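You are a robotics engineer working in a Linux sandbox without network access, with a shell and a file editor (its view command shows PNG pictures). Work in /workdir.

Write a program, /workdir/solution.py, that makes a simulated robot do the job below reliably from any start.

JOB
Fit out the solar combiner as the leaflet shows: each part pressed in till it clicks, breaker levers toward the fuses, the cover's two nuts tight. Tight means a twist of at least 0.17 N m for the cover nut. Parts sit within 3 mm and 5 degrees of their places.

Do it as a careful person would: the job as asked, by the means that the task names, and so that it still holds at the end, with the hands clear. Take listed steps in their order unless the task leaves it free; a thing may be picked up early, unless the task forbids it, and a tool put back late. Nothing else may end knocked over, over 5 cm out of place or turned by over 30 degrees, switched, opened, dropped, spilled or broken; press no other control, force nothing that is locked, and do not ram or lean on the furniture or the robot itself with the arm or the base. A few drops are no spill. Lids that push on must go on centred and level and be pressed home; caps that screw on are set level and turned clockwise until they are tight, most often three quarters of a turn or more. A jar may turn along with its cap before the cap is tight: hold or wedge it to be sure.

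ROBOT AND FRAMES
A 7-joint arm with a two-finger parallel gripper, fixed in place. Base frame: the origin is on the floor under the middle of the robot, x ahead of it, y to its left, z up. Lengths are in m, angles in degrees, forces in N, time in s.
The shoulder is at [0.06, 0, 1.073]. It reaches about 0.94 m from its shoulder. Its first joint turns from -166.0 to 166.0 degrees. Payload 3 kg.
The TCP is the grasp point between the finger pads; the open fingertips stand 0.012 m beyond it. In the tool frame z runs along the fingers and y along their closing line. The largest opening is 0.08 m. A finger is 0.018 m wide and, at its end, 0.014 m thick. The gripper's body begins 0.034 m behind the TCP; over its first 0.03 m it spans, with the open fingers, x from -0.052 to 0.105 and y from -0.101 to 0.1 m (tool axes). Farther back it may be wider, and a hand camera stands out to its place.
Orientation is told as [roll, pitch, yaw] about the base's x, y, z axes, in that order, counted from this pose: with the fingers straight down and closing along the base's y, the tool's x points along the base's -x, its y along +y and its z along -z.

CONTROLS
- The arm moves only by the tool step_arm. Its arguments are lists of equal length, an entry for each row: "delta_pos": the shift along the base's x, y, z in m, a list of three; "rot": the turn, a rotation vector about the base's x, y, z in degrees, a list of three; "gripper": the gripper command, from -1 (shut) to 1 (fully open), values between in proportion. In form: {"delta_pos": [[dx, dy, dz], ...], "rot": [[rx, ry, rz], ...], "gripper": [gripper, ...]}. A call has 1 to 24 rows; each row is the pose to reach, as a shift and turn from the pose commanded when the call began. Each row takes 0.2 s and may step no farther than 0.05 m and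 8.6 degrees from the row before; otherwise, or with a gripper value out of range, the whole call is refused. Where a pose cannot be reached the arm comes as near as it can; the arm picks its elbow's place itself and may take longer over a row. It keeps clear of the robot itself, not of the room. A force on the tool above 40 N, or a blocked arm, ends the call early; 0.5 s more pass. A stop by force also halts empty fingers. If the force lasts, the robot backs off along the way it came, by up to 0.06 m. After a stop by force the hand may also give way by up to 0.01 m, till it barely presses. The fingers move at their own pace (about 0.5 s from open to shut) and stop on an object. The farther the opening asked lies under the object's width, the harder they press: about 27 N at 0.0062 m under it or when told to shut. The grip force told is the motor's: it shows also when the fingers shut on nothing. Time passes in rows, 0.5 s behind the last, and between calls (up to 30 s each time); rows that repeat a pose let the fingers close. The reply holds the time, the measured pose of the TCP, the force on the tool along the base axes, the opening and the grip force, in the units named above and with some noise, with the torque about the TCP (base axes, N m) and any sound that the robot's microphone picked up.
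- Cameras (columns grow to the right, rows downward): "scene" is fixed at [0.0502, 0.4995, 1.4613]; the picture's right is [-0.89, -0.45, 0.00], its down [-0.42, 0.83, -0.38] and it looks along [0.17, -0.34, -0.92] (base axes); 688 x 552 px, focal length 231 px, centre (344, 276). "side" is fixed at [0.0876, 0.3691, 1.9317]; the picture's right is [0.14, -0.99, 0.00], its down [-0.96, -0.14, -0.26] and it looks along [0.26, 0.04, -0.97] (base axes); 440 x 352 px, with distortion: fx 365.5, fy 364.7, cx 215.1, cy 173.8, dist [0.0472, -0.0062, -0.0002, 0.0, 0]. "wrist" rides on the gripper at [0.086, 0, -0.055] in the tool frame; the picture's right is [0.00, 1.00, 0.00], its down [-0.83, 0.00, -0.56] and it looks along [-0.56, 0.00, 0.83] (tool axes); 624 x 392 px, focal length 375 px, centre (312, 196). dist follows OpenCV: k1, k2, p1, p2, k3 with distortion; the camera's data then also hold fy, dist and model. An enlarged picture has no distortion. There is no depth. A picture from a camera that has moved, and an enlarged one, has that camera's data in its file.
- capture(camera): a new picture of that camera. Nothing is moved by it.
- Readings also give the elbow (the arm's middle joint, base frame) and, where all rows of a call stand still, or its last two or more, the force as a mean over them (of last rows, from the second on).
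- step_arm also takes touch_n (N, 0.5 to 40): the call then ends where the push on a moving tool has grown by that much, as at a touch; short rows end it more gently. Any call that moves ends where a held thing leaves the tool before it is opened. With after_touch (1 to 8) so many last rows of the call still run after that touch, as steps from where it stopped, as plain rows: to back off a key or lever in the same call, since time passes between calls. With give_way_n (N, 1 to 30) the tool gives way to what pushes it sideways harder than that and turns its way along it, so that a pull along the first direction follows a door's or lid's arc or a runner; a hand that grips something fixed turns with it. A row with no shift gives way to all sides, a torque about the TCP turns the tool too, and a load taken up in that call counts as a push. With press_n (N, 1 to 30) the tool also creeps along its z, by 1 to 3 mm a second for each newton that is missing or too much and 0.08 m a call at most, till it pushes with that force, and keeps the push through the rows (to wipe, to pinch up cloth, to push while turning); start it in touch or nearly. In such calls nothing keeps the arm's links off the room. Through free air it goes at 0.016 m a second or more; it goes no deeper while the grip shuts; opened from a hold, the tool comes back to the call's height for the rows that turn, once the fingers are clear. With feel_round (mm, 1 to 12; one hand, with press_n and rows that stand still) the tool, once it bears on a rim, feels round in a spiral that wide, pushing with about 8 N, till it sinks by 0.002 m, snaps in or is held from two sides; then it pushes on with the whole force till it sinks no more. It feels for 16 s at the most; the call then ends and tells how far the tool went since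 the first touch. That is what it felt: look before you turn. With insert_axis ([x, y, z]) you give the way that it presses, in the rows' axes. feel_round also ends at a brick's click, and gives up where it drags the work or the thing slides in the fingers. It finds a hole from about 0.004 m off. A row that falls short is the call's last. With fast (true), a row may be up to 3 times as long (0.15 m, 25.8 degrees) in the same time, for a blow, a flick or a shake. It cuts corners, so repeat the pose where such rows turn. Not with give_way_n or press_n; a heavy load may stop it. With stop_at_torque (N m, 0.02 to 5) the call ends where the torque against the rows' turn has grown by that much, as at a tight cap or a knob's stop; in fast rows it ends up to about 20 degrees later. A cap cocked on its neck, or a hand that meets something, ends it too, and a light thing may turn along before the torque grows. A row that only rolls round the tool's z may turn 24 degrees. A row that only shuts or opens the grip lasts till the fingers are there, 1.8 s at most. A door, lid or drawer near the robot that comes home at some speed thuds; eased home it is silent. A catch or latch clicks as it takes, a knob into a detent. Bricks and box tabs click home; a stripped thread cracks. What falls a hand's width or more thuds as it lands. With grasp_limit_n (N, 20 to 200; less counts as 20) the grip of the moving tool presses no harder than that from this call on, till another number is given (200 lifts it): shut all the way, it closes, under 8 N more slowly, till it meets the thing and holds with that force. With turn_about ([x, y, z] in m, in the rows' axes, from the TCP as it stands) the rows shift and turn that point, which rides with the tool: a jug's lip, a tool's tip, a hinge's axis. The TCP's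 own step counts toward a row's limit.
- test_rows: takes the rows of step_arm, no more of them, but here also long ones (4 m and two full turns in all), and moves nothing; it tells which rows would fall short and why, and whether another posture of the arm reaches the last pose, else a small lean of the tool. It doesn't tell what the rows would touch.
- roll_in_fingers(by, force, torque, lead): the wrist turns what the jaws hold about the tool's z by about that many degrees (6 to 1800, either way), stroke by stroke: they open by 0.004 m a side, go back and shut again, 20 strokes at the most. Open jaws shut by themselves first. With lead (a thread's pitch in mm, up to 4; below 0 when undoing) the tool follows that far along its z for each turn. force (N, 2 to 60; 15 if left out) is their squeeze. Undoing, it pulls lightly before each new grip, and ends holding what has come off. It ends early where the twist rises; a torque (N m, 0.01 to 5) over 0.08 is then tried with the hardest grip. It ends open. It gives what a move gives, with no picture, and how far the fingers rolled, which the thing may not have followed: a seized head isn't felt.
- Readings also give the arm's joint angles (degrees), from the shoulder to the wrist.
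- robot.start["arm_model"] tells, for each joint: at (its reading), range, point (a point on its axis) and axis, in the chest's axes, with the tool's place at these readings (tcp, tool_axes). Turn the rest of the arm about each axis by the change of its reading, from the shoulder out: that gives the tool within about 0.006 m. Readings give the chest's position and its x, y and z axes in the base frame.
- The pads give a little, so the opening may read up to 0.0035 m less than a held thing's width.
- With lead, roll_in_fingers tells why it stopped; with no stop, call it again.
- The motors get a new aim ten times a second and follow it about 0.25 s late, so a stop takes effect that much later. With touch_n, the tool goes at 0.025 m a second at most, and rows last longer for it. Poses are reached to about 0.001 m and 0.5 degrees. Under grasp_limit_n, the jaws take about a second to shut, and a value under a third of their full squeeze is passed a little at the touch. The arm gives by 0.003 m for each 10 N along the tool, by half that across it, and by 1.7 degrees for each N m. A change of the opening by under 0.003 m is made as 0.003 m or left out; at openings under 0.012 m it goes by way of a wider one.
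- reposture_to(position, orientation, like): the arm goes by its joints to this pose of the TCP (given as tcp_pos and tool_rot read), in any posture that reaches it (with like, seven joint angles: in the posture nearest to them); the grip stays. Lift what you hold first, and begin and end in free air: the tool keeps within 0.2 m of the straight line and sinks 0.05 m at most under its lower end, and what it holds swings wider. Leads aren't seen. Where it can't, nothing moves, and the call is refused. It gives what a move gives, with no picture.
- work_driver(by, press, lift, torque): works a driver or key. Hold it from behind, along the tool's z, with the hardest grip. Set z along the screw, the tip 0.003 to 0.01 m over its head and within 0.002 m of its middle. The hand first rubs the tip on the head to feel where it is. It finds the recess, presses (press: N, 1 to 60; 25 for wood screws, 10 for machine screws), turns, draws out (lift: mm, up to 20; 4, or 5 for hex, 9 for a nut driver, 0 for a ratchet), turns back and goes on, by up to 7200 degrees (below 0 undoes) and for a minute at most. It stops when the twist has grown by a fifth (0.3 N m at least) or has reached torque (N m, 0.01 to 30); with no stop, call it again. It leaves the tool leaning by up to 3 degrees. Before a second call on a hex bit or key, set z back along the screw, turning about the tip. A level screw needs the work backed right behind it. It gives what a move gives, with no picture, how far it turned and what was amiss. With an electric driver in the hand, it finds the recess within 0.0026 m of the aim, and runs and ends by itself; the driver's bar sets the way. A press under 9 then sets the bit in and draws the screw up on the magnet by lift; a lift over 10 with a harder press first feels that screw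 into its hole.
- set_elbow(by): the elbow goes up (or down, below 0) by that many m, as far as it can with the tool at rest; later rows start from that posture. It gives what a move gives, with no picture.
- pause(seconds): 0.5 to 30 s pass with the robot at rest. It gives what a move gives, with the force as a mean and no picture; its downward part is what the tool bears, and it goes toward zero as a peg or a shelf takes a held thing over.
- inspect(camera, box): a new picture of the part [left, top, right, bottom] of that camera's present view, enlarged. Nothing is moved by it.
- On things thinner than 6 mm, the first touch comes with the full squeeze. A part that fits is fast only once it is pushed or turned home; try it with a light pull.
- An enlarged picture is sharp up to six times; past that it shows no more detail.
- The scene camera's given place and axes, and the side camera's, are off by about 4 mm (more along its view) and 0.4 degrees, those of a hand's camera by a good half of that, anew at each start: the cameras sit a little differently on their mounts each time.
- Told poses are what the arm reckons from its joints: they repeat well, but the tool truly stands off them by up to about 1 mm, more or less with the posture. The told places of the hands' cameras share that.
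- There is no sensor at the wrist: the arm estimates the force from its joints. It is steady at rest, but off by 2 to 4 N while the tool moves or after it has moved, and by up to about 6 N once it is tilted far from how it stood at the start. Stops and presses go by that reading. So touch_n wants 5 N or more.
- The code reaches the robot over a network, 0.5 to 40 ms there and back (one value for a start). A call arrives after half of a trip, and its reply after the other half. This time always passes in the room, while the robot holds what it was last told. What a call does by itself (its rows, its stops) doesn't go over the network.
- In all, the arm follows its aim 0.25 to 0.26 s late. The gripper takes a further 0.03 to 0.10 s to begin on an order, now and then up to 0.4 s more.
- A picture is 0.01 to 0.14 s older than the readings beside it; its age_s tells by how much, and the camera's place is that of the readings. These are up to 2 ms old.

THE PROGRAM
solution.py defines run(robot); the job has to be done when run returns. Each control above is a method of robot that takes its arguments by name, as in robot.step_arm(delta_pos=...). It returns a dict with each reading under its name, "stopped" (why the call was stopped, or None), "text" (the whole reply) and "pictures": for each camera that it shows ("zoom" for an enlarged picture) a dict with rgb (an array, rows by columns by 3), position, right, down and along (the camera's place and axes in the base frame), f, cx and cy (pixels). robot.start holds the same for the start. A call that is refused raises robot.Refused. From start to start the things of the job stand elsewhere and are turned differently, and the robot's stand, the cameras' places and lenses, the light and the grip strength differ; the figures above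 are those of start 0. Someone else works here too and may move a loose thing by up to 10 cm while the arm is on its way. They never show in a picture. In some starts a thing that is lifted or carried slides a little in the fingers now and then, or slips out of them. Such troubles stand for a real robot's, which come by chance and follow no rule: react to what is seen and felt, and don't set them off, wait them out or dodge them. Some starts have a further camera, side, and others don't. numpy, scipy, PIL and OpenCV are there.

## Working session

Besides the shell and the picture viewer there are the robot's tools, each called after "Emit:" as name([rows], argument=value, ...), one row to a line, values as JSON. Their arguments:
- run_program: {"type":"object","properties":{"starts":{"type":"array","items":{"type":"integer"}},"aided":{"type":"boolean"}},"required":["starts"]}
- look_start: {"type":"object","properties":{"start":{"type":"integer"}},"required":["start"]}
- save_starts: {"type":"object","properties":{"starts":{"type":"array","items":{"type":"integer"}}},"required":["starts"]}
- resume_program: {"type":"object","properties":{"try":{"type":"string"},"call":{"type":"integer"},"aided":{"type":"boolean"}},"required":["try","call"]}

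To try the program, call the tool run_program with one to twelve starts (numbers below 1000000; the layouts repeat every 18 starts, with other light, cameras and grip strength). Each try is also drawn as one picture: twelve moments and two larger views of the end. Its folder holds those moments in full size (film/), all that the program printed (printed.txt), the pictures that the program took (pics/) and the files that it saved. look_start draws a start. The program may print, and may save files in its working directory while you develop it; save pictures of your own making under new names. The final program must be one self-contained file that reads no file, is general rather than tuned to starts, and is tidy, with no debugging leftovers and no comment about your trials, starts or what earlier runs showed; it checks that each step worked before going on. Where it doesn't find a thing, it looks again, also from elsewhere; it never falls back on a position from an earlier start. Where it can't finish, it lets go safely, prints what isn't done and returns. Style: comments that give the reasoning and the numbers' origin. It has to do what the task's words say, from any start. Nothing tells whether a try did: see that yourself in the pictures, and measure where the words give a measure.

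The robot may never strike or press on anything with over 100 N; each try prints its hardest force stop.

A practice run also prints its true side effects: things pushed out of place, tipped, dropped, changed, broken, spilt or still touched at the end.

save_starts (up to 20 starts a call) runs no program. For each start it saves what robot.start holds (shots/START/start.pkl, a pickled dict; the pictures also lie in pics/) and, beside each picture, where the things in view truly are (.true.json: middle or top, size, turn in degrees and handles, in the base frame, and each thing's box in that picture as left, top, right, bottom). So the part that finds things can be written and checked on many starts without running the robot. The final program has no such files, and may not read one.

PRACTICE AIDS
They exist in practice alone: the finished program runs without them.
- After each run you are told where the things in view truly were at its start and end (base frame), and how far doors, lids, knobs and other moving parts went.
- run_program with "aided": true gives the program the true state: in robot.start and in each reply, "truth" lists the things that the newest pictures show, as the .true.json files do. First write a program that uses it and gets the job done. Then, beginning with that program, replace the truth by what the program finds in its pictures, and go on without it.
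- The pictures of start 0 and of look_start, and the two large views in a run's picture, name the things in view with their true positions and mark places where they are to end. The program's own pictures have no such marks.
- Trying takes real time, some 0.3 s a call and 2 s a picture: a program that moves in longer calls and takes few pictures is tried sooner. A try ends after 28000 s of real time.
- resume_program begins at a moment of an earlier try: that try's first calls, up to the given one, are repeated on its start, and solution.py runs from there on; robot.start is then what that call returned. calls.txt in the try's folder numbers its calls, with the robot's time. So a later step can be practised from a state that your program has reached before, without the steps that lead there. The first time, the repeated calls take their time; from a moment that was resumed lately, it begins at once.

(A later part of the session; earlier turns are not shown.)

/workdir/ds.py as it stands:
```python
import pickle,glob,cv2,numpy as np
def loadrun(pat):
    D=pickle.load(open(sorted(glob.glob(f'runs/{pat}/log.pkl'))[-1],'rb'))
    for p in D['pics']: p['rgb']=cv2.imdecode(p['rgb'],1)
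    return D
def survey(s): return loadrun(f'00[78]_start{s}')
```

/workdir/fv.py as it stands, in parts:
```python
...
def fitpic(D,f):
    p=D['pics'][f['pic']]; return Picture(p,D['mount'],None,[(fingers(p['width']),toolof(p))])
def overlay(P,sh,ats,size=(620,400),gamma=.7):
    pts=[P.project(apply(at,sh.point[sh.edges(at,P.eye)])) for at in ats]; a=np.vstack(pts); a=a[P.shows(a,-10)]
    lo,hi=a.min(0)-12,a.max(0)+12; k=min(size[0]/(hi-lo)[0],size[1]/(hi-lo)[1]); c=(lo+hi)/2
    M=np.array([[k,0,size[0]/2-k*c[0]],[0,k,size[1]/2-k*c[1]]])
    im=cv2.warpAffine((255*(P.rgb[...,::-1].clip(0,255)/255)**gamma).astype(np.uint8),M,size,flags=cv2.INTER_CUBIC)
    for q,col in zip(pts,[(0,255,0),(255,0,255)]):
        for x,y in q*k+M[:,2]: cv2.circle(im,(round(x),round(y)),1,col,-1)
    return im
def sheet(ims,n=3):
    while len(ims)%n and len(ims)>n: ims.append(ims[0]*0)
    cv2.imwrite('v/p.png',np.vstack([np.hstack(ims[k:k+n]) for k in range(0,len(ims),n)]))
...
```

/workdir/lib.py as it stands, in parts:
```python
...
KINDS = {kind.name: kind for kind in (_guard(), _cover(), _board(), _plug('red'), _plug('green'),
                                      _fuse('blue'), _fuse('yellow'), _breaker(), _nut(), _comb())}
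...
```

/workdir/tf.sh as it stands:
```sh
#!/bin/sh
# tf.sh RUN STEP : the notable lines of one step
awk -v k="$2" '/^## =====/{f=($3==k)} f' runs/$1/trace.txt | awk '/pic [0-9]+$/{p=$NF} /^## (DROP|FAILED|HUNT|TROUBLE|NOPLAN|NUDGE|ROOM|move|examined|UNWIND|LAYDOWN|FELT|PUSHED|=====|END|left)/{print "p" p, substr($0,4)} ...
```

```bash
cd /workdir && N=22 sh tf.sh 028_start65 14; echo; N=14 sh tf.sh 028_start66 14; echo; N=16 sh tf.sh 028_start68 14; echo; awk '/^## =====/{f=($3==2)} f' runs/028_start60/trace.txt | grep -A22 "pic 102" | cut -c1-210 | sed 's/M\[[^]]*\]//'
```

```text
p ===== 14 cover nut 2954
p401 examined cover nut [(0.61,'te [-0.2,-0.3,0.4] z 0.751 tilt 90')]
p401 move cover nut -20 55 22 False from [-430,-146,10]
p403 TROUBLE the cover nut does not sit in the fingers as it should
p405 examined cover nut [(0.67,'te [0.5,-1.4,0.7] z 0.751 tilt 90')]
p405 move cover nut -19 55 22 False from [-429,-145,10]
p407 TROUBLE the cover nut does not sit in the fingers as it should
p409 examined cover nut [(0.71,'te [1.4,-0.6,0.7] z 0.751 tilt 90')]
p409 move cover nut -20 55 22 False from [-429,-144,10]
p411 TROUBLE the cover nut does not sit in the fingers as it should
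p413 examined cover nut [(0.53,'te [0,-0.5,-0.9] z 0.751 tilt 90')]
p413 move cover nut 0 0 22 True from [-429,-143,12]
p415 TROUBLE the cover nut has slid too far in the fingers
p415 LAYDOWN 45 [496.2,-139.9,740.1][0.6,-0.7,-89.9]
p415 TROUBLE stopped in row 18: the force on the tool passed its limit at 41 N (the readings are from after the stop); the commanded pose is
p415 TROUBLE the hand stopped 13 mm and 2 degrees short
p415 TROUBLE the hand stopped 13 mm and 0 degrees short
p415 TROUBLE the hand stopped 13 mm and 0 degrees short
p415 FAILED 14 the hand stopped 13 mm and 0 degrees short
p415 END Traceback (most recent call last):

p ===== 14 cover nut 4336
p443 examined cover nut [(0.42,'te [-5.9,-3.3,0.2] z 0.751 tilt 90')]
p444 examined cover nut [(0.49,'te [0.3,-0.5,0.6] z 0.751 tilt 90')]
p444 move cover nut 50 50 24 False from [160,-88,10]
p448 examined cover nut [(0.51,'te [0.1,-0.4,0.3] z 0.751 tilt 90')]
p448 move cover nut -30 45 22 False from [244,-83,11]
p450 TROUBLE the cover nut does not sit in the fingers as it should
p452 examined cover nut [(0.51,'te [0.4,-0.2,0.4] z 0.751 tilt 90')]
p452 move cover nut 50 -25 22 False from [245,-82,11]
p455 DROP cover nut [254,-66,35] pic 455
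p455 UNWIND [17,35,31,105,146,-31,26]
p458 examined cover nut [(0.58,'te [0.4,2.4,0.1] z 0.752 tilt 180')]
p458 move cover nut 0 0 22 True from [200,-33,12]
p459 TROUBLE the cover nut does not lie as it seemed to

p ===== 14 cover nut 1212
p194 HUNT cover nut ((0.41),'[-94.5,-74.3,56][21.7,137.9,-97.1]','te [-8.5,85.2,59.9] z 0.852 tilt 0')
p194 TROUBLE no cover nut is to be seen
p209 HUNT cover nut (0.35,'[-27.2,-13.7,114.2][37.7,-17.4,-10.1]','te [31.4,54.2,-11.2] z 0.852 tilt 0')
p209 TROUBLE no cover nut is to be seen
p224 HUNT cover nut ((0.35),'[-97.3,-73,49.9][23.2,131,-98.8]','te [-6.1,84.2,65.2] z 0.852 tilt 0')
p224 TROUBLE no cover nut is to be seen
p239 HUNT cover nut ((0.37),'[-99.6,-82.5,25.9][-8,29.9,-144.9]','te [-5.8,86.3,75] z 0.852 tilt 0')
p239 TROUBLE no cover nut is to be seen
p254 HUNT cover nut (0.34,'[-28.9,-13.5,113.9][29.9,35.7,-124.5]','te [30.9,54.2,-11.5] z 0.852 tilt 0')
p254 TROUBLE no cover nut is to be seen
p269 HUNT cover nut (0.36,'[-27.5,-14.7,114.3][40.5,0.8,-58.7]','te [31.3,54.8,-11.7] z 0.852 tilt 0')
p269 TROUBLE no cover nut is to be seen
p284 HUNT cover nut (0.34,'[-27.4,-14.6,113.9][38.5,-6.7,-37]','te [31.2,54.7,-11.4] z 0.852 tilt 0')
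p284 TROUBLE no cover nut is to be seen
p299 HUNT cover nut (0.33,'[-27.1,-14,114.8][43,-0.1,-58.8]','te [31.3,54.4,-11.9] z 0.852 tilt 0')

[312] inspect pic 102
## top 0.92 [0.37 0.42 0.98]
## move red plug 0 0 45 True from [-429.0, 48.0, 27.0]
[313] t604.7  (20, [-22.5, -2.0, -58.7])  z0.8855 F[1.3, -0.7, -0.8]  w0.0675 g0.0  || p[0.6159, 0.3854, 0.8855] r[0.3, 3.4, 47.9] j[36, 36, -1, 94, 0, 54, -13]
[314] t607.0  (9, [-7.7, -1.0, -24.5])  z0.8613 F[2.6, -0.7, 0.3]  w0.0675 g0.0  || p[0.6077, 0.3846, 0.8613] r[-0.4, -0.1, 0.0] j[43, 36, -9, 99, 7, 46, 31]
[315] capture pic 103
## hover (0.83, '[-1.2, -0.2, -0.1][0.2, 0.1, 0.0]', 'true-est [-0.4, -1.4, 0.1] z 0.767 tilt 0')
## top 0.92 [0.28 0.29 0.97]
[316] t610.9  (16, [1.7, 0.0, -75.4]) {'touch_n': 8} z0.786 F[2.0, 1.2, 0.1]  w0.0675 g0.0  || p[0.6098, 0.3844, 0.786] r[0.0, -0.2, 0.0] j[42, 44, -7, 98, 8, 38, 30]
[317] t612.4  (1, [0.0, 0.0, 0.0])  z0.786 F[2.1, 1.1, -0.2]  w0.0444 g43.4  || p[0.6096, 0.3844, 0.786] r[0.0, -0.2, 0.0] j[42, 44, -7, 98, 8, 38, 30]
[318] t613.7  (4, [-0.1, 0.0, 25.0])  z0.8107 F[1.3, 1.0, -3.2]  w0.0444 g43.0  || p[0.6093, 0.3844, 0.8107] r[0.0, -0.2, 0.1] j[42, 42, -7, 98, 7, 40, 30]
[319] capture pic 104
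## grip 0.88 0.88  [0.2, 0.0, 0.3][0.1, -0.3, 0.0] true-est [-0.6, -1.4, 0.0] z 0.792 tilt 0
[320] t617.7  (16, [-8.9, -405.3, 28.6])  z0.8394 F[1.9, 0.5, 0.1]  w0.0444 g43.1  || p[0.6007, -0.0209, 0.8394] r[0.1, -0.5, -89.7] j[30, 25, -31, 128, 23, 32, 72]
[321] capture pic 105
## grip 0.66 0.79 SLID [5.7, -0.1, -2.3][0.1, -8.5, 0.3] true-est [0.6, -0.9, 2.2] z 0.82 tilt 0
## box 0.93 [0.3, 0.3, 0.5][-0.0, -0.0, -0.0]
[322] t618.7  (2, [-0.2, 1.1, -16.7])  z0.8229 F[2.5, 1.0, 0.1]  w0.0444 g43.2  || p[0.6003, -0.0202, 0.8229] r[0.5, -8.6, -90.5] j[37, 29, -36, 129, 17, 28, 81]
[323] t619.4  (1, [0.2, 0.4, -0.2])  z0.8227 F[3.1, 0.4, -0.4]  w0.0444 g43.2  || p[0.6004, -0.0199, 0.8227] r[0.0, -8.3, -90.4] j[37, 29, -36, 128, 17, 29, 80]
[324] t620.2  (1, [0.1, 0.1, -0.0])  z0.8227 F[2.0, -0.3, -0.3]  w0.0444 g43.0  || p[0.6007, -0.0188, 0.8227] r[0.0, -8.3, -89.9] j[37, 29, -35, 128, 17, 29, 80]
[325] t620.9  (1, [-0.2, -1.0, -0.0])  z0.8224 F[1.9, -0.1, -0.3]  w0.0444 g43.3  || p[0.6005, -0.0197, 0.8224] r[0.0, -8.3, -90.4] j[37, 29, -35, 128, 17, 29, 80]
[326] capture pic 106
## grip 0.58 0.74 SLID [5.0, -0.0, -0.6][-0.1, -6.1, 0.4] true-est [1.9, -0.7, 4.0] z 0.804 tilt 8
```

```bash
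cd /workdir && cat fv.py pv.py; cat src/f_fit.py
```

```text
# fv.py RUN [list | fit indices...] : overlays of logged fits (green = after, red = before)
import sys
from t4 import *
def fitpic(D,f):
    p=D['pics'][f['pic']]; return Picture(p,D['mount'],None,[(fingers(p['width']),toolof(p))])
def overlay(P,sh,ats,size=(620,400),gamma=.7):
    pts=[P.project(apply(at,sh.point[sh.edges(at,P.eye)])) for at in ats]; a=np.vstack(pts); a=a[P.shows(a,-10)]
    lo,hi=a.min(0)-12,a.max(0)+12; k=min(size[0]/(hi-lo)[0],size[1]/(hi-lo)[1]); c=(lo+hi)/2
    M=np.array([[k,0,size[0]/2-k*c[0]],[0,k,size[1]/2-k*c[1]]])
    im=cv2.warpAffine((255*(P.rgb[...,::-1].clip(0,255)/255)**gamma).astype(np.uint8),M,size,flags=cv2.INTER_CUBIC)
    for q,col in zip(pts,[(0,255,0),(255,0,255)]):
        for x,y in q*k+M[:,2]: cv2.circle(im,(round(x),round(y)),1,col,-1)
    return im
def sheet(ims,n=3):
    while len(ims)%n and len(ims)>n: ims.append(ims[0]*0)
    cv2.imwrite('v/p.png',np.vstack([np.hstack(ims[k:k+n]) for k in range(0,len(ims),n)]))
if __name__=='__main__':
    D=loadrun(sys.argv[1])
    if len(sys.argv)==2: print(' '.join(f"{i}:{f['what'][0]}{(f['kind'] or '')[-4:]}" for i,f in enumerate(D['fits']) if f['what']!='box'))
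    else:
        ims=[]
        for i in map(int,sys.argv[2:]):
            f=D['fits'][i]; im=overlay(fitpic(D,f),KINDS[f['kind']].shape if f['kind'] else BOX,[f['after']]); cv2.putText(im,str(i),(5,20),0,.7,(0,255,255),2); ims.append(im)
        sheet(ims)
# pv.py RUN i j k ... -> v/p.png montage of the run's pictures
import sys,numpy as np,cv2
from ds import loadrun
D=loadrun(sys.argv[1]); ims=[]
for a in sys.argv[2:]:
    im=D['pics'][int(a)]['rgb'][...,::-1].copy(); im=cv2.resize(im,(624,392)); cv2.putText(im,a,(5,20),0,.7,(0,255,255),2); ims.append(im)
n=2 if len(ims)<=4 else 3
while len(ims)%n and len(ims)>1: ims.append(ims[0]*0)
cv2.imwrite('v/p.png',np.vstack([np.hstack(ims[k:k+n]) for k in range(0,len(ims),n)]))


# ---------------------------------------------------------------- fitting shapes to pictures

class Edges:
    """The steps in colour that a picture shows across a shape's edges, within `reach` of where they are expected."""

    def __init__(self, picture, shape, at, reach, blockers=()):
        index = shape.edges(at, picture.eye)
        points = apply(at, shape.point[index])
        pixels, scale = picture.project(points), picture.scale(points)
        along = picture.project(points + shape.tangent[index] @ at[:3, :3].T * MM) - pixels
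        length = np.linalg.norm(along, axis=1)
        keep = picture.unblocked(points, blockers) & (length > 0.25 * scale * MM)
        self.picture, self.own, self.pixels, self.scale = picture, shape.point[index[keep]], pixels[keep], scale[keep]
        along = along[keep] / length[keep, None]
        self.normal = np.c_[-along[:, 1], along[:, 0]]
        if not len(self):
            self.offsets = self.strength = np.zeros((0, 1))
            return
        half = int(np.ceil(reach * np.median(self.scale) * 2)) + 5
        steps = np.arange(-half, half + 1) * 0.5
        line = self.pixels[:, None] + steps[:, None] * self.normal[:, None]
        profile = np.mean([picture.sample(line + k * along[:, None], picture.rgb) for k in (-1.5, 0, 1.5)], axis=0)
        profile = np.sqrt(profile + 8)  # evens out the contrast between light and shade
        slope = np.linalg.norm(profile[:, 4:] - profile[:, :-4], axis=2)
        left, mid, right = slope[:, :-2], slope[:, 1:-1], slope[:, 2:]
        peak = (mid >= left) & (mid > right)
        self.offsets = steps[3:-3] + 0.25 * np.clip((left - right) / np.minimum(left + right - 2 * mid, -1e-6), -2, 2)
        # Grain gives slopes up to about 0.25; the ripples that sharpening leaves beside a step are discounted.
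        rival = cv2.dilate(mid, np.ones((1, 15), np.uint8))
        self.strength = peak * mid ** 2 / (mid ** 2 + 0.5 ** 2) * np.clip(2.5 * mid / (rival + 1e-6) - 0.5, 0, 1)

    def __len__(self):
        return len(self.own)

    def misses(self, at, spread):
        """For each sample: how far (m) the likeliest step lies from the edge, and how much it is trusted."""
        here = ((self.picture.project(apply(at, self.own)) - self.pixels) * self.normal).sum(1)
        miss = (self.offsets - here[:, None]) / self.scale[:, None]
        spread = np.maximum(spread, 0.6 / self.scale)[:, None]
        trust = self.strength * np.exp(-0.5 * (miss / spread) ** 2)
        rows, best = np.arange(len(self)), trust.argmax(1)
        return miss[rows, best], trust[rows, best]

    def gradient(self, at):
        """The samples, and the direction in space that moves each across its edge in the picture."""
        points, axes = apply(at, self.own), self.picture.pose[:3, :3]
        local = (points - self.picture.eye) @ axes
        return points, np.c_[self.normal, -(self.normal * local[:, :2]).sum(1) / local[:, 2]] @ axes.T


ON_BENCH = (20, 20, 0.7, 1.0, 1.0, 20)  # freedom (mm and degrees) of a thing that rests on the bench
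TUMBLED = (20, 20, 20, 15, 15, 15)  # that of one which may lie on anything
EDGE_NOISE = 0.4 * MM
INDEPENDENT = 40  # the errors of neighbouring samples go together, so a fit's samples count as this many at most


def fit(shape, at, pictures, freedom=ON_BENCH, reach=3.0, axes=np.eye(3), blockers=()):
    """Moves a shape onto its edges in the pictures, from up to `reach` mm off.

    freedom: how far it may plausibly be shifted along (mm) and turned about (degrees) each of `axes`.
    Returns the pose and the share of its visible edges that the pictures bear out.
    """
    frame = pose(apply(at, shape.middle), axes)
    start, moved = inverse(frame) @ at, np.zeros(6)
    stiffness = np.diag(1 / np.r_[np.array(freedom[:3]) * MM, np.radians(freedom[3:])] ** 2)
    spread = reach * MM * 0.7
    while True:
        found = [e for e in (Edges(p, shape, at, 2 * spread, blockers) for p in pictures) if len(e)]
        count = sum(map(len, found))
        if count < 12:
            return at, 0.0
        for _ in range(4):
            normal, right = stiffness.copy(), -stiffness @ moved
            for edges in found:
                miss, trust = edges.misses(at, spread)
                points, across = edges.gradient(at)
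                rows = np.c_[across @ axes, np.cross(points - apply(at, shape.middle), across) @ axes]
                weighted = rows.T * trust * min(1, INDEPENDENT / count) / max(EDGE_NOISE, spread / 2) ** 2
                normal, right = normal + weighted @ rows, right + weighted @ miss
            moved = moved + np.linalg.solve(normal, right)
            at = frame @ twist(moved) @ start
        if spread < 0.5 * MM:
            return at, float(np.concatenate([e.misses(at, 0.5 * MM)[1] for e in found]).mean())
        spread *= 0.55


def calibrate(box, pictures):
    """Finds the box's pose and the hand camera's mounting error from views of the box from several places.

    Each view may be a little off by itself too, as the arm's reckoning is.
    Returns the box's pose and the mount's correction.
    """
    views = []
    for picture in pictures:
        match, at = spot_box(picture)
        if match > BOX_MATCH and apart(at, box)[0] < 0.03:
            at, quality = fit(BOX, at, [picture], (10, 10, 4, 0.4, 0.4, 5))
            edges = Edges(picture, BOX, at, MM)
            miss, trust = edges.misses(at, 0.4 * MM)
            if quality > 0.6:
                views.append((edges, edges.pixels + (miss * edges.scale)[:, None] * edges.normal,
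                              np.sqrt(trust) / EDGE_NOISE / edges.scale))
    if len(views) < 2:
        raise Trouble('the box does not show clearly in the hand camera')
    # Box: free on the bench. Mount and views: as far off as the robot's description allows.
    sigma = np.r_[0.05, 0.05, 0.5 * MM, 1e-4, 1e-4, 0.2, [2.5 * MM] * 3, [0.004] * 3,
                  ([0.3 * MM] * 3 + [0.0007] * 3) * len(views)]

    def residuals(v):
        out = [v / sigma]
        for k, (edges, target, weight) in enumerate(views):
            edges.picture.remount(twist(v[6:12]) @ twist(v[12 + 6 * k:]))
            pixels = edges.picture.project(apply(box @ twist(v[:6]), edges.own))
            out.append(((pixels - target) * edges.normal).sum(1) * weight)
        return np.concatenate(out)

    v = np.zeros(len(sigma))
    for _ in range(4):
        now = residuals(v)
        jacobian = np.array([(residuals(v + d) - now) / 1e-6 for d in 1e-6 * np.eye(len(v))]).T
        v -= np.linalg.lstsq(jacobian, now, rcond=None)[0]
    for picture in pictures:
        picture.remount(twist(v[6:12]))
    return box @ twist(v[:6]), twist(v[6:12])
```

```bash
cd /workdir && cat > fp.py <<'E'
# fp.py RUN:PIC ... : overlay of the last logged fit at each picture (green after, magenta before); plain picture if none
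import sys
from fv import *
ims=[];C={}
for a in sys.argv[1:]:
    r,i=a.split(':'); full=i.endswith('f'); i=int(i.rstrip('f')); r=r if '_' in r else '028_start'+r
    D=C.get(r) or C.setdefault(r,loadrun(r)); fs=[f for f in D['fits'] if f['pic']==i and f['what']!='box']
    if fs and not full: f=fs[-1]; im=overlay(fitpic(D,f),KINDS[f['kind']].shape,[f['after'],f['before']],(520,330))
    else: im=cv2.resize((255*(D['pics'][i]['rgb'][...,::-1]/255)**.7).astype(np.uint8),(520,330))
    cv2.putText(im,a,(5,20),0,.6,(0,255,255),2); ims.append(im)
sheet(ims)
E
python3 fp.py 60:104 60:105 60:106 69:127 69:128 69:128f
```

```text
(no output)
```

View /workdir/v/p.png

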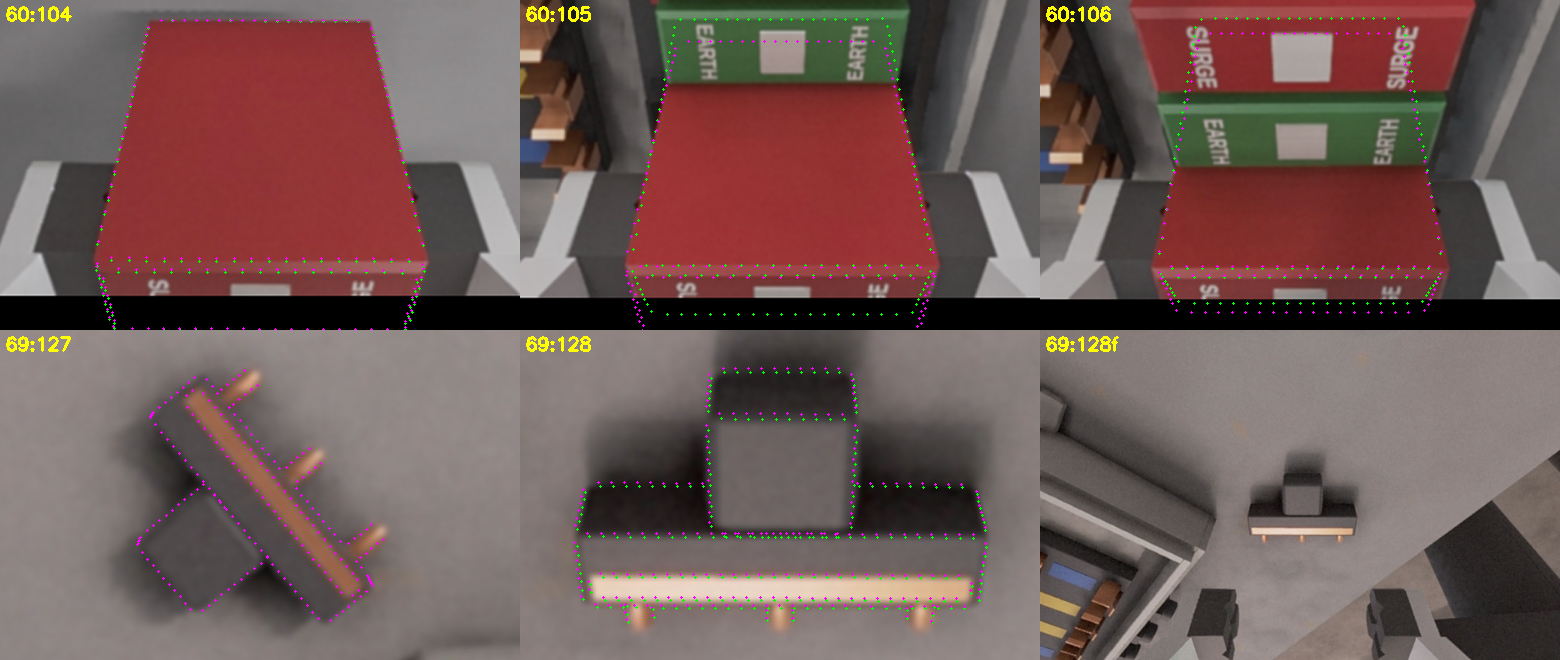

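```bash
cd /workdir && python3 fp.py 65:403 65:403f 65:413 65:414 65:415 66:450 68:192f 68:193f 68:194f; awk '/^## =====/{f=($3==14)} f' runs/028_start65/trace.txt | grep -A24 "pic 413" | cut -c1-290 | sed 's/M\[[^]]*\]//'
```

```text
[1226] capture pic 413
## examined cover nut [(0.53, 'true-est [0.0, -0.5, -0.9] z 0.751 tilt 90')]
## move cover nut 0 0 22 True from [-429.0, -143.0, 12.0]
[1227] t2479.4  (20, [-12.4, -24.8, -84.9])  z0.8438 F[-0.2, -1.7, 1.1]  w0.0435 g0.1  || p[0.4664, 0.5353, 0.8438] r[-0.1, 0.6, 96.8] j[56, 38, -4, 98, 3, 44, -46]
[1228] t2480.5  (3, [0.1, -1.3, -8.8])  z0.8353 F[-1.5, -0.8, 0.9]  w0.0435 g0.0  || p[0.4672, 0.5344, 0.8353] r[0.0, 0.1, 89.9] j[57, 39, -5, 98, 4, 43, -40]
[1229] capture pic 414
## hover (0.35, '[-1.9, -4.6, -0.0][-0.3, -0.1, 0.0]', 'true-est [-4.5, 1.4, -0.9] z 0.751 tilt 90')
## two views 0.41 0.4
[1230] t2484.4  (16, [-2.6, -4.9, -75.3]) {'touch_n': 8} z0.7601 F[-1.9, -0.3, 0.1]  w0.0435 g0.1  || p[0.4646, 0.529, 0.7601] r[0.0, 0.1, 89.9] j[57, 47, -5, 97, 6, 36, -41]
[1231] t2485.3  (1, [0.0, 0.0, 0.0])  z0.7599 F[-1.7, -0.3, -0.1]  w0.0228 g35.6  || p[0.4644, 0.529, 0.7599] r[0.0, 0.1, 89.9] j[57, 47, -5, 98, 6, 36, -41]
[1232] t2486.6  (4, [0.0, 0.0, 25.0])  z0.7848 F[-2.8, -0.5, -1.7]  w0.0228 g35.8  || p[0.4642, 0.5287, 0.7848] r[0.0, 0.2, 89.9] j[57, 44, -5, 99, 5, 38, -40]
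[1233] capture pic 415
## grip 0.45 0.89 SLID [0.4, 14.3, -2.1][45.8, -0.1, 0.0] true-est [0.4, 2.4, 5.0] z 0.776 tilt 91
## TROUBLE the cover nut has slid too far in the fingers
[1234] t2487.6  (2, [0.0, 0.0, 20.0])  z0.805 F[-1.0, -1.0, -0.8]  w0.0228 g36.0  || p[0.4644, 0.5287, 0.805] r[0.0, 0.1, 89.9] j[57, 41, -5, 99, 5, 40, -40]
## LAYDOWN 45 [496.2, -139.9, 740.1][0.6, -0.7, -89.9]
[1235] t2492.0  (20, [96.1, -565.2, 56.8])  z0.8882 F[-0.7, -8.6, 2.8]  w0.0228 g35.8 ['heard: pop', 'stops so far: 1, the hardest at 41 N', 'stopped in row 18: the force on the tool passed its limit at 41 N (the readings are from after the stop); the commanded pose is
## TROUBLE stopped in row 18: the force on the tool passed its limit at 41 N (the readings are from after the stop); the commanded pose is now the measured one
[1236] t2492.9  (2, [0.0, 0.0, 20.0])  z0.9105 F[-0.9, -0.3, -2.1]  w0.0228 g35.9 ['heard: snap', 'stops so far: 1, the hardest at 41 N'] || p[0.5973, 0.1089, 0.9105] r[-0.5, 26.0, 36.5] j[41, 28, -29, 106, 2, 72, -26]
## TROUBLE the hand stopped 13 mm and 2 degrees short
[1237] t2493.8  (2, [0.3, 12.9, 22.3])  z0.9328 F[0.4, -1.9, -0.8]  w0.0228 g36.2 ['stops so far: 1, the hardest at 41 N'] || p[0.5971, 0.1222, 0.9328] r[-0.6, 26.1, 36.5] j[42, 26, -29, 105, 2, 76, -25]
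## TROUBLE the hand stopped 13 mm and 0 degrees short
[1238] t2494.7  (2, [-0.2, 13.3, 22.3])  z0.9549 F[-0.9, -1.5, -0.3]  w0.0228 g36.4 ['stops so far: 1, the hardest at 41 N'] || p[0.5976, 0.1352, 0.9549] r[-0.6, 26.1, 36.5] j[42, 25, -29, 103, 2, 79, -24]
## TROUBLE the hand stopped 13 mm and 0 degrees short
## FAILED 14 the hand stopped 13 mm and 0 degrees short
```

View /workdir/v/p.png

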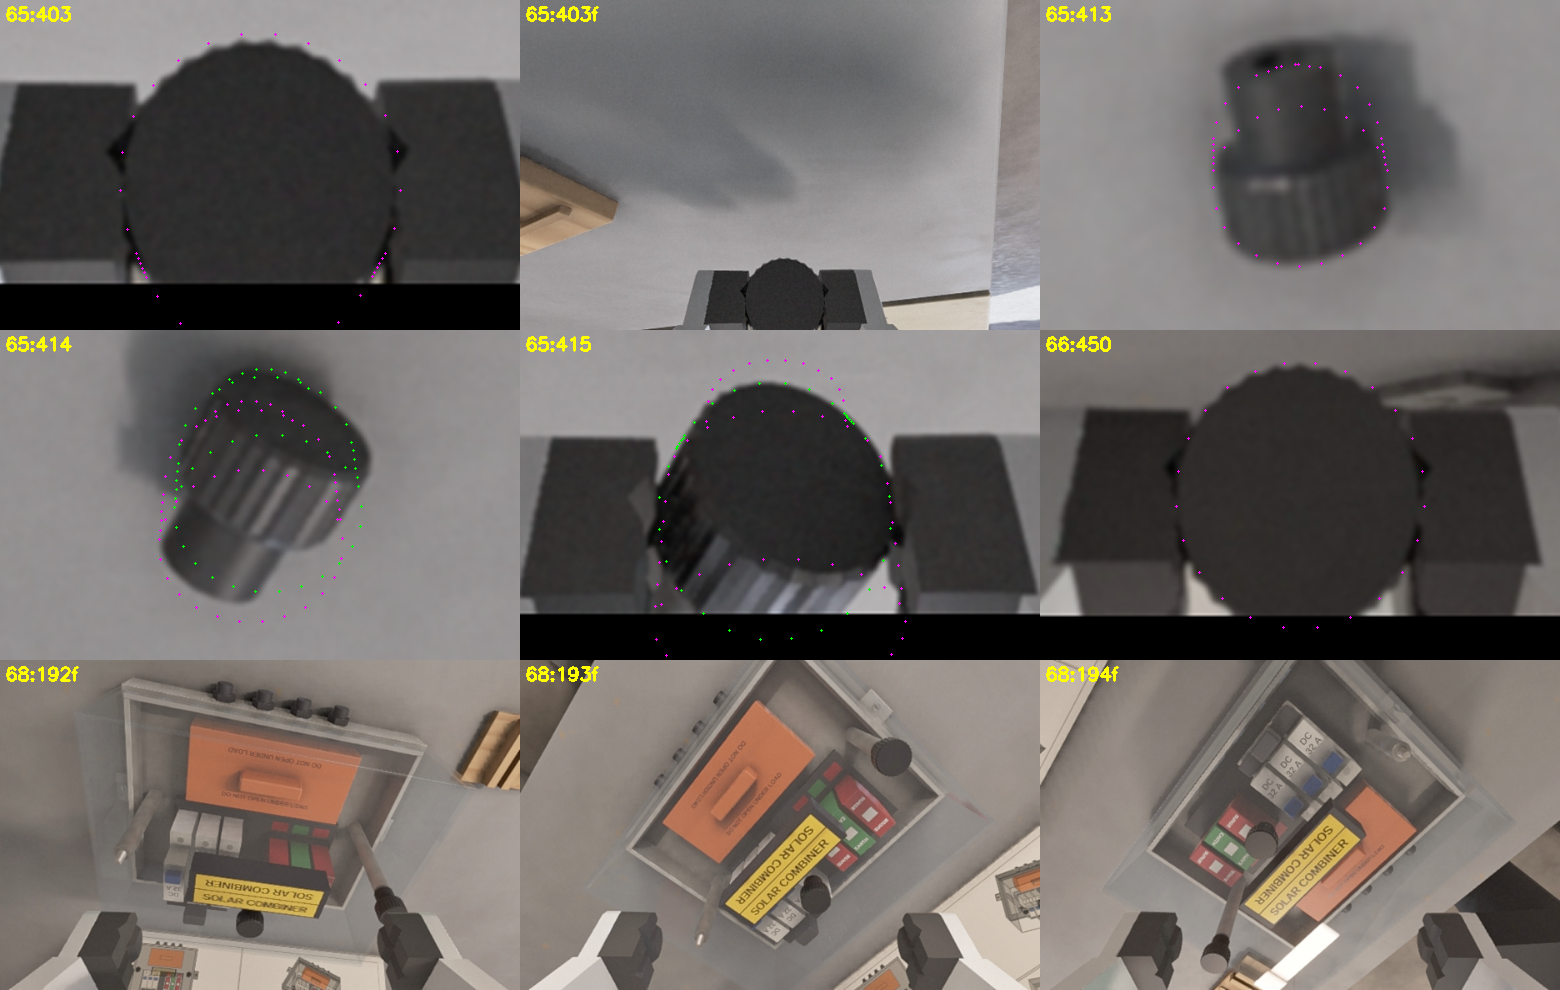

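```bash
cd /workdir && cat src/c_shape.py | sed -n 1,135p; cat src/d_models.py
```

```text
# ---------------------------------------------------------------- shapes

def block(x, y, z, colour=None, bevel=(0, 0)):
    """A block from its three ranges; bevel cuts its lower and its upper rim."""
    rings = [(z[0], bevel[0]), (z[0] + bevel[0], 0), (z[1] - bevel[1], 0), (z[1], bevel[1])]
    return [(a, b, h) for h, cut in rings for a in (x[0] + cut, x[1] - cut) for b in (y[0] + cut, y[1] - cut)], colour


def round_bar(diameter, span, colour=None, centre=(0, 0), axis='z'):
    angles = np.arange(24) * np.pi / 12
    ring = np.c_[np.cos(angles), np.sin(angles)] * diameter / 2 + centre
    return [(a, b, h) if axis == 'z' else (a, h, b) for h in span for a, b in ring], colour


def joined(first, second):
    """The convex solid that spans two others."""
    return first[0] + second[0], first[1]


def patch(x, y, z, colour=None, facing=UP):
    """A printed rectangle: a range along two axes, one number along the axis that it faces."""
    a, b, c, d = itertools.product(*(v if np.ndim(v) else (v,) for v in (x, y, z)))
    return np.array([a, b, d, c], float), colour, np.array(facing, float)


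def disc(diameter, x, y, z, colour=None):
    return np.array(round_bar(diameter, (z,), centre=(x, y))[0])[::2], colour, UP


class Shape:
    """Convex solids and flat prints, with samples along their edges and on their coloured faces."""

    def __init__(self, solids, prints=(), spacing=2.5, solid_edges=True):
        self.planes, self.solids, rows, self.coats = [], [], [], {}
        for corners, colour in solids:
            hull = ConvexHull(np.unique(np.array(corners, float), axis=0) * MM)
            self.planes.append(np.unique(hull.equations.round(6), axis=0))
            self.solids.append(hull.points[hull.vertices])
            for face, others in enumerate(hull.neighbors if solid_edges else ()):
                n1 = hull.equations[face, :3]
                self._coat(colour, hull.points[hull.simplices[face]], n1)
                for k, other in enumerate(others):
                    n2 = hull.equations[other, :3]
                    if face < other and n1 @ n2 < 0.999:
                        a, b = hull.points[np.delete(hull.simplices[face], k)]
                        rows += self._along(a, b, n1, n2, n1 @ n2 < 0.8, spacing)
        for corners, colour, normal in prints:
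            for a, b in zip(corners * MM, np.roll(corners, -1, 0) * MM):
                rows += self._along(a, b, normal, normal, True, spacing)
                self._coat(colour, np.array([a, b, corners.mean(0) * MM]), normal)
        self.point, self.tangent, self.n1, self.n2, self.crease = (
            [np.array(column) for column in zip(*rows)] if rows else [None] * 5)
        self.coats = {colour: [np.array(column) for column in zip(*spots)] for colour, spots in self.coats.items()}
        self.pieces = [(np.array(part[0]) * MM, part[1]) for part in (*solids, *prints)]
        self.parts = {colour: np.concatenate([p for p, own in self.pieces if own == colour]) for colour in self.coats}
        self.corners = np.concatenate(self.solids)
        self.firsts = np.cumsum([0] + [len(s) for s in self.solids[:-1]])
        self.low, self.high = self.corners.min(0), self.corners.max(0)
        self.middle, self.radius = (self.low + self.high) / 2, np.linalg.norm(self.high - self.low) / 2

    @staticmethod
    def _along(a, b, n1, n2, crease, spacing):
        length = np.linalg.norm(b - a)
        count = int(round(length / (spacing * MM))) or int(length > MM)
        return [(a + (b - a) * (k + 1) / (count + 1), (b - a) / length, n1, n2, crease) for k in range(count)]

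    def _coat(self, colour, triangle, normal):
        area = np.linalg.norm(np.cross(triangle[1] - triangle[0], triangle[2] - triangle[0])) / 2
        if colour and area > 4 * MM * MM:
            n = int(np.clip(np.sqrt(area) / (7 * MM), 0, 4))
            shares = np.array([(i, j, n - i - j) for i in range(n + 1) for j in range(n + 1 - i)]) + 0.6
            spots = shares @ triangle / (n + 1.8)
            self.coats.setdefault(colour, []).extend((p, normal * area / len(spots)) for p in spots)

    def distance(self, points):
        """How far points (own frame) lie outside; never more than the true distance."""
        return np.min([(points @ p[:, :3].T + p[:, 3]).max(1) for p in self.planes], axis=0)

    def hides(self, points, eye, grown=-0.3 * MM):
        """Which lines of sight (own frame) pass through the shape."""
        hidden, sight = np.zeros(len(points), bool), eye - points
        nearest = np.clip(((self.middle - points) * sight).sum(1) / (sight ** 2).sum(1), 0, 1)
        near = np.linalg.norm(points + nearest[:, None] * sight - self.middle, axis=1) < self.radius + 3 * MM
        for p in self.planes if near.any() else ():
            depth, rate = points[near] @ p[:, :3].T + p[:, 3] - grown, sight[near] @ p[:, :3].T
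            when = -depth / np.where(np.abs(rate) < 1e-12, 1e-12, rate)
            enter, leave = np.where(rate < 0, when, 0).max(1), np.where(rate >= 0, when, 1).min(1)
            hidden[near] |= np.maximum(enter, 0) < np.minimum(leave, 1)
        return hidden

    def edges(self, at, eye):
        """Indices of the edge samples that show from `eye`: outline, creases and prints."""
        eye = apply(inverse(at), eye)
        sight = eye - self.point
        sight /= np.linalg.norm(sight, axis=1)[:, None]
        c1, c2 = (sight * self.n1).sum(1), (sight * self.n2).sum(1)
        index = np.flatnonzero((c1 * c2 < 0) | (self.crease & (np.minimum(c1, c2) > 0.12)))
        return index[~self.hides(self.point[index], eye)]

    def faces(self, at, eye):
        """For each colour: the points of that colour that show from `eye`, and the area that each stands for."""
        own_eye = apply(inverse(at), eye)
        for colour, (points, areas) in self.coats.items():
            sight = own_eye - points
            weight = (sight * areas).sum(1) / np.linalg.norm(sight, axis=1)
            seen = weight > 0
            seen[seen] = ~self.hides(points[seen], own_eye)
            yield colour, apply(at, points[seen]), weight[seen]


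def lowest(shape, at):
    """The height of a shape's lowest point above the bench."""
    return float((shape.corners @ at[2, :3]).min() + at[2, 3] - TABLE_Z)


def gap(first, first_at, second, second_at):
    """The clearance between two shapes, from their extents along separating axes; never more than it truly is."""
    between = inverse(first_at) @ second_at
    rough = np.linalg.norm(apply(between, second.middle) - first.middle) - first.radius - second.radius
    if rough > 0.03:
        return rough
    own, other = np.eye(3), between[:3, :3].T
    axes = np.r_[own, other, np.cross(own[:, None], other).reshape(9, 3), [apply(between, second.middle) * (1, 1, 0)]]
    length = np.linalg.norm(axes, axis=1)
    axes = axes[length > 0.01] / length[length > 0.01, None]
    a, b = first.corners @ axes.T, apply(between, second.corners) @ axes.T
    ahead = np.minimum.reduceat(b, second.firsts) - np.maximum.reduceat(a, first.firsts)[:, None]
    behind = np.minimum.reduceat(a, first.firsts)[:, None] - np.maximum.reduceat(b, second.firsts)
    return float(np.maximum(ahead, behind).max(2).min())


# ---------------------------------------------------------------- the kit
# All sizes were measured in calibrated close-up pictures.
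# The box's frame: origin on the bench under its middle, x toward the breakers, y to the rear.

FLOOR = 16.3  # the floor of the pockets, which is also the level of the colour marks
POCKET_Y, CLIP_Y = 40.0, -52.0
PLUG_POCKETS = (('red plug', -67.0), ('green plug', -45.5), ('red plug', -24.0))
BREAKER_POCKETS = (24.0, 45.5, 67.0)
FUSE_CLIPS = (('blue fuse', -48.0), ('yellow fuse', -16.0), ('yellow fuse', 16.0), ('blue fuse', 48.0))
POSTS = (-103.0, 103.0)
POST_TOP, STUD_TOP, RIM_TOP = 95.5, 106.0, 33.0


def both(half):
    return -half, half


def _box():
    marks = [(x, CLIP_Y, 12.2, 24.2, kind.split()[0]) for kind, x in FUSE_CLIPS]
    marks += [(x, 8, 16.2, 10.2, kind.split()[0]) for kind, x in PLUG_POCKETS]
    pockets = [x for _, x in PLUG_POCKETS] + list(BREAKER_POCKETS)
    marks += [(x, POCKET_Y + dy, 6.2, 8.2, 'copper') for x in pockets for dy in both(13)]
    prints = [patch((x - w / 2, x + w / 2), (y - d / 2, y + d / 2), FLOOR, colour) for x, y, w, d, colour in marks]
    solids = [block(both(124), span, (0, RIM_TOP)) for span in ((-101, -93), (93, 101))]
    solids += [block(span, both(101), (0, RIM_TOP)) for span in ((-124, -116), (116, 124))]
    solids += [block(both(136), both(12), (0, 5)), block(both(60), (-113, -100), (0, 24))]  # fixing tabs, cable glands
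    solids += [round_bar(16, (0, POST_TOP), centre=(x, 0)) for x in POSTS]
    solids += [round_bar(6, (POST_TOP, STUD_TOP), centre=(x, 0)) for x in POSTS]
    for centre, half in ((-45.5, 23), (45.5, 39.5)):  # the pockets' walls
        y, z = (POCKET_Y - half - 1.5, POCKET_Y + half + 1.5), (0, FLOOR + 11)
        solids += [block((x - 1.5, x + 1.5), y, z) for x in centre + 21.5 * np.arange(-1.5, 2)]
        solids += [block((centre - 33, centre + 33), (e - 1, e + 1), z) for e in (POCKET_Y - half, POCKET_Y + half)]
    for side in both(1):  # the clips' leaves and end stops
        y = sorted(CLIP_Y + side * np.array([15, 26]))
        solids += [block((x + dx - 1.5, x + dx + 1.5), y, (FLOOR, FLOOR + 19), 'copper')
                   for _, x in FUSE_CLIPS for dx in both(8.5)]
        solids += [block(both(56), sorted(CLIP_Y + side * np.array([26.5, 29])), (FLOOR, FLOOR + 17), 'copper')]
    solids += [block(both(82), (-3, 83), (0, FLOOR - 0.5)), block(both(64), (-82, -22), (0, FLOOR - 0.5))]
    solids += [block(both(116), both(93), (0, 6))]
    return Shape(solids, prints, solid_edges=False)


BOX = _box()


class Kind:
    """A sort of loose thing. All its measures are given in mm.

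    sign: the colour that gives it away, about how wide that patch is and where its middle lies.
    rests: the ways it can lie, likeliest first, each with the turn about the vertical after which it looks the same.
    holds: the line along which the fingers close, the width there and where the pads' middle goes; best first.
    top: where the shut fingers can push it down, and the line along which they then lie side by side.
    bulk: the room that it takes up, where that is more than what shows in pictures.
    glint: a sign for use inside the box, where its own would not stand out.
    """

    def __init__(self, name, shape, sign, rests, holds=(), top=None, bulk=None, glint=None):
        self.name, self.shape, self.bulk = name, shape, bulk or shape
        self.sign, self.sign_at = (sign[0], sign[1] * MM), np.array(sign[2]) * MM
        colour, width, point = glint or sign
        self.glint, self.glint_at = (colour, width * MM), np.array(point) * MM
        self.rests, self.round = rests, rests[0][1] == 0
        self.holds = [(np.array(line), width * MM, np.array(point) * MM) for line, width, point in holds]
        self.top = top and (np.array(top[0]) * MM, top[1])

    def tumbles(self):
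        """Ways it may come to lie after a fall, like `rests`: first the usual ones, then slanting ones, then all others."""
        downs = [v for v in itertools.product((-1, -0.4, 0, 0.4, 1), repeat=3) if np.abs(v).max() == 1]
        downs = np.array(downs) / np.linalg.norm(downs, axis=1)[:, None]
        off = np.max([downs @ rest[2, :3] for rest, _ in self.rests], axis=0)
        tilts = [(pose(axes=Rotation.align_vectors([UP], [v])[0].as_matrix()), 360) for v in downs]
        return [self.rests] + [[t for t, near in zip(tilts, off) if low < near <= high] for low, high in ((0.8, 0.99), (0.3, 0.8))]

    def resting(self, rest, position, yaw):
        """The pose in which it lies with its middle above `position`."""
        at = turn('z', yaw) @ rest
        middle = apply(at, self.shape.middle)
        return pose(np.asarray(position) - (middle[0], middle[1], apply(at, self.bulk.corners)[:, 2].min())) @ at

    def levelled(self, at, floor):
        """The pose next to `at` in which one of its axes is vertical and it stands on the floor."""
        axis = at[:3, np.abs(at[2, :3]).argmax()]
        rest = twist(np.r_[0, 0, 0, np.cross(axis * np.sign(axis[2]), UP)]) @ pose(axes=at[:3, :3])
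        return self.resting(rest, (*apply(at, self.shape.middle)[:2], floor), 0)

    def squared(self, at):
        """The same without a change in height, and only if it is nearly level; small tilts are errors of the fit."""
        if self.round and abs(at[2, 2]) < 0.99:  # any side of a nut may count as its back, any of a fuse as its top
            at = at @ turn('z', heading(-at[2]) - 90)
        if self.name.endswith('fuse'):
            at = at @ turn('y', heading(at[2, [2, 0]]))
        level = self.levelled(at, 0)
        level = raised(level, (apply(at, self.shape.middle) - apply(level, self.shape.middle))[2])
        return level if apart(level, at)[1] < 6 else at

    def unspun(self, at, before):
        """A round thing's turn about its own axis does not show, so it is kept as it was."""
        return at @ turn('z', -heading((inverse(before) @ at)[:2, 0])) if self.round else at


X, Y, Z = np.eye(3)
UPRIGHT, UPSIDE_DOWN = np.eye(4), turn('y', 180)
ON_LEFT, ON_RIGHT, ON_BACK = turn('y', -90), turn('y', 90), turn('x', -90)


def _plug(colour):
    shape = Shape([block(both(9), both(22.5), (0, 54), colour, (1.4, 1.0))])
    rests = [(ON_LEFT, 180), (UPRIGHT, 180), (ON_BACK, 180)]
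    holds = [(Y, 45, (0, 0, z)) for z in (43, 27, 11)] + [(Z, 54, (0, y, 27)) for y in (0, -12, 12)]
    holds += [(X, 18, (0, y, z)) for y, z in ((0, 43), (-12, 27), (12, 27), (0, 11))]
    holds += [(Y, 45, (0, 0, z)) for z in (50, 4)]  # by its very end, at the end of the arm's reach
    return Kind(colour + ' plug', shape, (colour, 22, (0, 0, 27)), rests, holds, ((0, 0, 54), Y))


def _fuse(colour):
    solids = [round_bar(14, both(16), colour, axis='y')]
    solids += [round_bar(14.1, span, 'plain', axis='y') for span in ((-25.4, -16), (16, 25.4))]
    holds = [(X, 14, (0, y, 3)) for y in (0, -14, 14, -25, 25)] + [(Y, 51, (x, 0, 3)) for x in (0, -6, 6)]
    return Kind(colour + ' fuse', Shape(solids), (colour, 7, (0, 0, 0)), [(UPRIGHT, 180)], holds, ((0, 0, 7), Y))


def _breaker():  # the lever is on its -y side, the hole for the comb on its +y side
    solids = [block(both(9), both(39), (0, 44.5), 'pale', (1.8, 0)), block(both(9), both(22.5), (44.5, 67), 'pale'),
              block(both(5.8), (-16.3, -7.2), (67, 74), 'blue', (0, 0.6))]
    rests = [(UPRIGHT, 360), (ON_LEFT, 360), (ON_RIGHT, 360)]
    holds = [(Y, 45, (0, 0, 58)), (Y, 45, (0, 0, 63)), (X, 18, (0, 0, 57)), (Z, 67, (0, 9, 33))]
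    holds += [(Z, 44.5, (0, y, 22)) for y in both(33)]
    shape = Shape(solids, [disc(6.5, 0, 31, 44.5)])
    return Kind('breaker', shape, ('blue', 7, (0, -12, 71)), rests, holds, ((0, 9, 67), Y))


def _comb():
    solids = [block(both(28.8), both(6), (10, 23.3), 'dark'), block(both(9.75), both(5.9), (23.3, 43), 'dark')]
    solids += [round_bar(4, (0.5, 10), centre=(x, 0)) for x in (-21.5, 0, 21.5)]
    stripes = [patch(both(27.5), y, (11.5, 15.9), 'copper', (0, np.sign(y), 0)) for y in both(6)]
    holds = [(X, 19.5, (0, 0, 41)), (X, 19.5, (0, 0, 35)), (X, 58, (0, 0, 17)), (Z, 43, (0, 0, 21.5)), (Y, 12, (0, 0, 33))]
    shape = Shape(solids, stripes, 2.0)
    return Kind('comb bar', shape, ('dark', 12, (0, 0, 25)), [(ON_BACK, 360)], holds, ((0, 0, 43), X),
                glint=('copper', 5, (0, 0, 14)))


def _nut():
    shape = Shape([round_bar(14.7, (0, 9.3), 'dark'), round_bar(21.8, (9.3, 23.8), 'dark')])
    holds = [(turn('z', angle)[:3, 0], 22, (0, 0, 17)) for angle in range(0, 180, 30)] + [(Z, 24, (0, 0, 12))]
    return Kind('cover nut', shape, ('dark', 12, (0, 0, 15)), [(UPRIGHT, 0), (UPSIDE_DOWN, 0), (ON_BACK, 360)], holds)


def _guard():
    solids = [block(both(68.8), both(33), (0, 33.4), 'orange'), block(both(24.5), both(5), (33.4, 51.8), 'orange')]
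    holds = [(X, 49, (0, 0, 44)), (X, 49, (0, 0, 48)), (Y, 10, (0, 0, 44))] + [(Y, 66, (x, 0, 25)) for x in both(50)]
    shape = Shape(solids, spacing=4)
    return Kind('fuse guard', shape, ('orange', 60, (0, 0, 30)), [(UPRIGHT, 180)], holds, ((0, 0, 52), X))


def _cover():  # only its handle shows well
    handle = block(both(49.8), both(15), (74, 94.5))
    shape = Shape([handle], [patch(both(45), both(14.5), 94.5, 'yellow')], 3)
    bulk = Shape([handle, block(both(124), both(101), (0, 75))], solid_edges=False)
    return Kind('clear cover', shape, ('yellow', 36, (0, 0, 94.5)), [(UPRIGHT, 180)], [(Y, 30, (0, 0, 86))], bulk=bulk)


def _board():  # two tall ribs at one end; those between the fuses are low
    ribs = [block((x - 4, x + 4), both(29), (BOARD_TOP, 19)) for x in (76, 90)]
    shape = Shape([block(both(110), both(32), (0, BOARD_TOP), 'wood')], spacing=4)
    bulk = Shape([block(both(110), both(32), (0, 11))] + ribs, solid_edges=False)
    return Kind('fuse board', shape, ('wood', 90, (50, 0, BOARD_TOP)), [(UPRIGHT, 360)], bulk=bulk)


BOARD_TOP = 8.0
KINDS = {kind.name: kind for kind in (_guard(), _cover(), _board(), _plug('red'), _plug('green'),
                                      _fuse('blue'), _fuse('yellow'), _breaker(), _nut(), _comb())}

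# The leaflet leans back from its lower edge; in its frame y runs up the sheet and z stands out of it.
LEAFLET = Shape([block(both(210), (0, 328), (-6, 0))], solid_edges=False)
LEAFLET_LEAN = turn('x', 54)


class Step:
    """One part and its place in the box (mm).

    entry: how far above its seat it first meets the box. spins: the turns at which it fits.
    inside: the height above its seat under which it is known to have gone in. push: the force (N) to put it in with.
    short: how far above its seat the fingers must let go, to push it home from above afterwards.
    lean: how far the hand may lean meanwhile.
    """

    def __init__(self, name, place, entry, inside, push=26, spins=(0, 180), short=0.0, lean=25):
        self.kind, self.push, self.lean = KINDS[name], push, lean
        self.entry, self.inside, self.short = entry * MM, inside * MM, short * MM
        self.seats = [pose(np.array(place) * MM) @ turn('z', spin) for spin in spins]


STEPS = ([Step(name, (x, POCKET_Y, FLOOR), 12, 5) for name, x in PLUG_POCKETS]
         + [Step('breaker', (x, POCKET_Y, FLOOR - 0.3), 12, 5, spins=(0,)) for x in BREAKER_POCKETS]
         + [Step('comb bar', (BREAKER_POCKETS[1], POCKET_Y + 31, FLOOR + 34.2), 10, 7.5, push=8, short=5.5, lean=46)]
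         + [Step(name, (x, CLIP_Y, FLOOR + 10.3), 16, 4) for name, x in FUSE_CLIPS]
         + [Step('fuse guard', (0, CLIP_Y, 5.7), 30, 4), Step('clear cover', (0, 0, 26.4), 9, 3, push=15)]
         + [Step('cover nut', (x, 0, 101), 10, 12, push=7, spins=range(0, 360, 30), lean=2) for x in POSTS])
```

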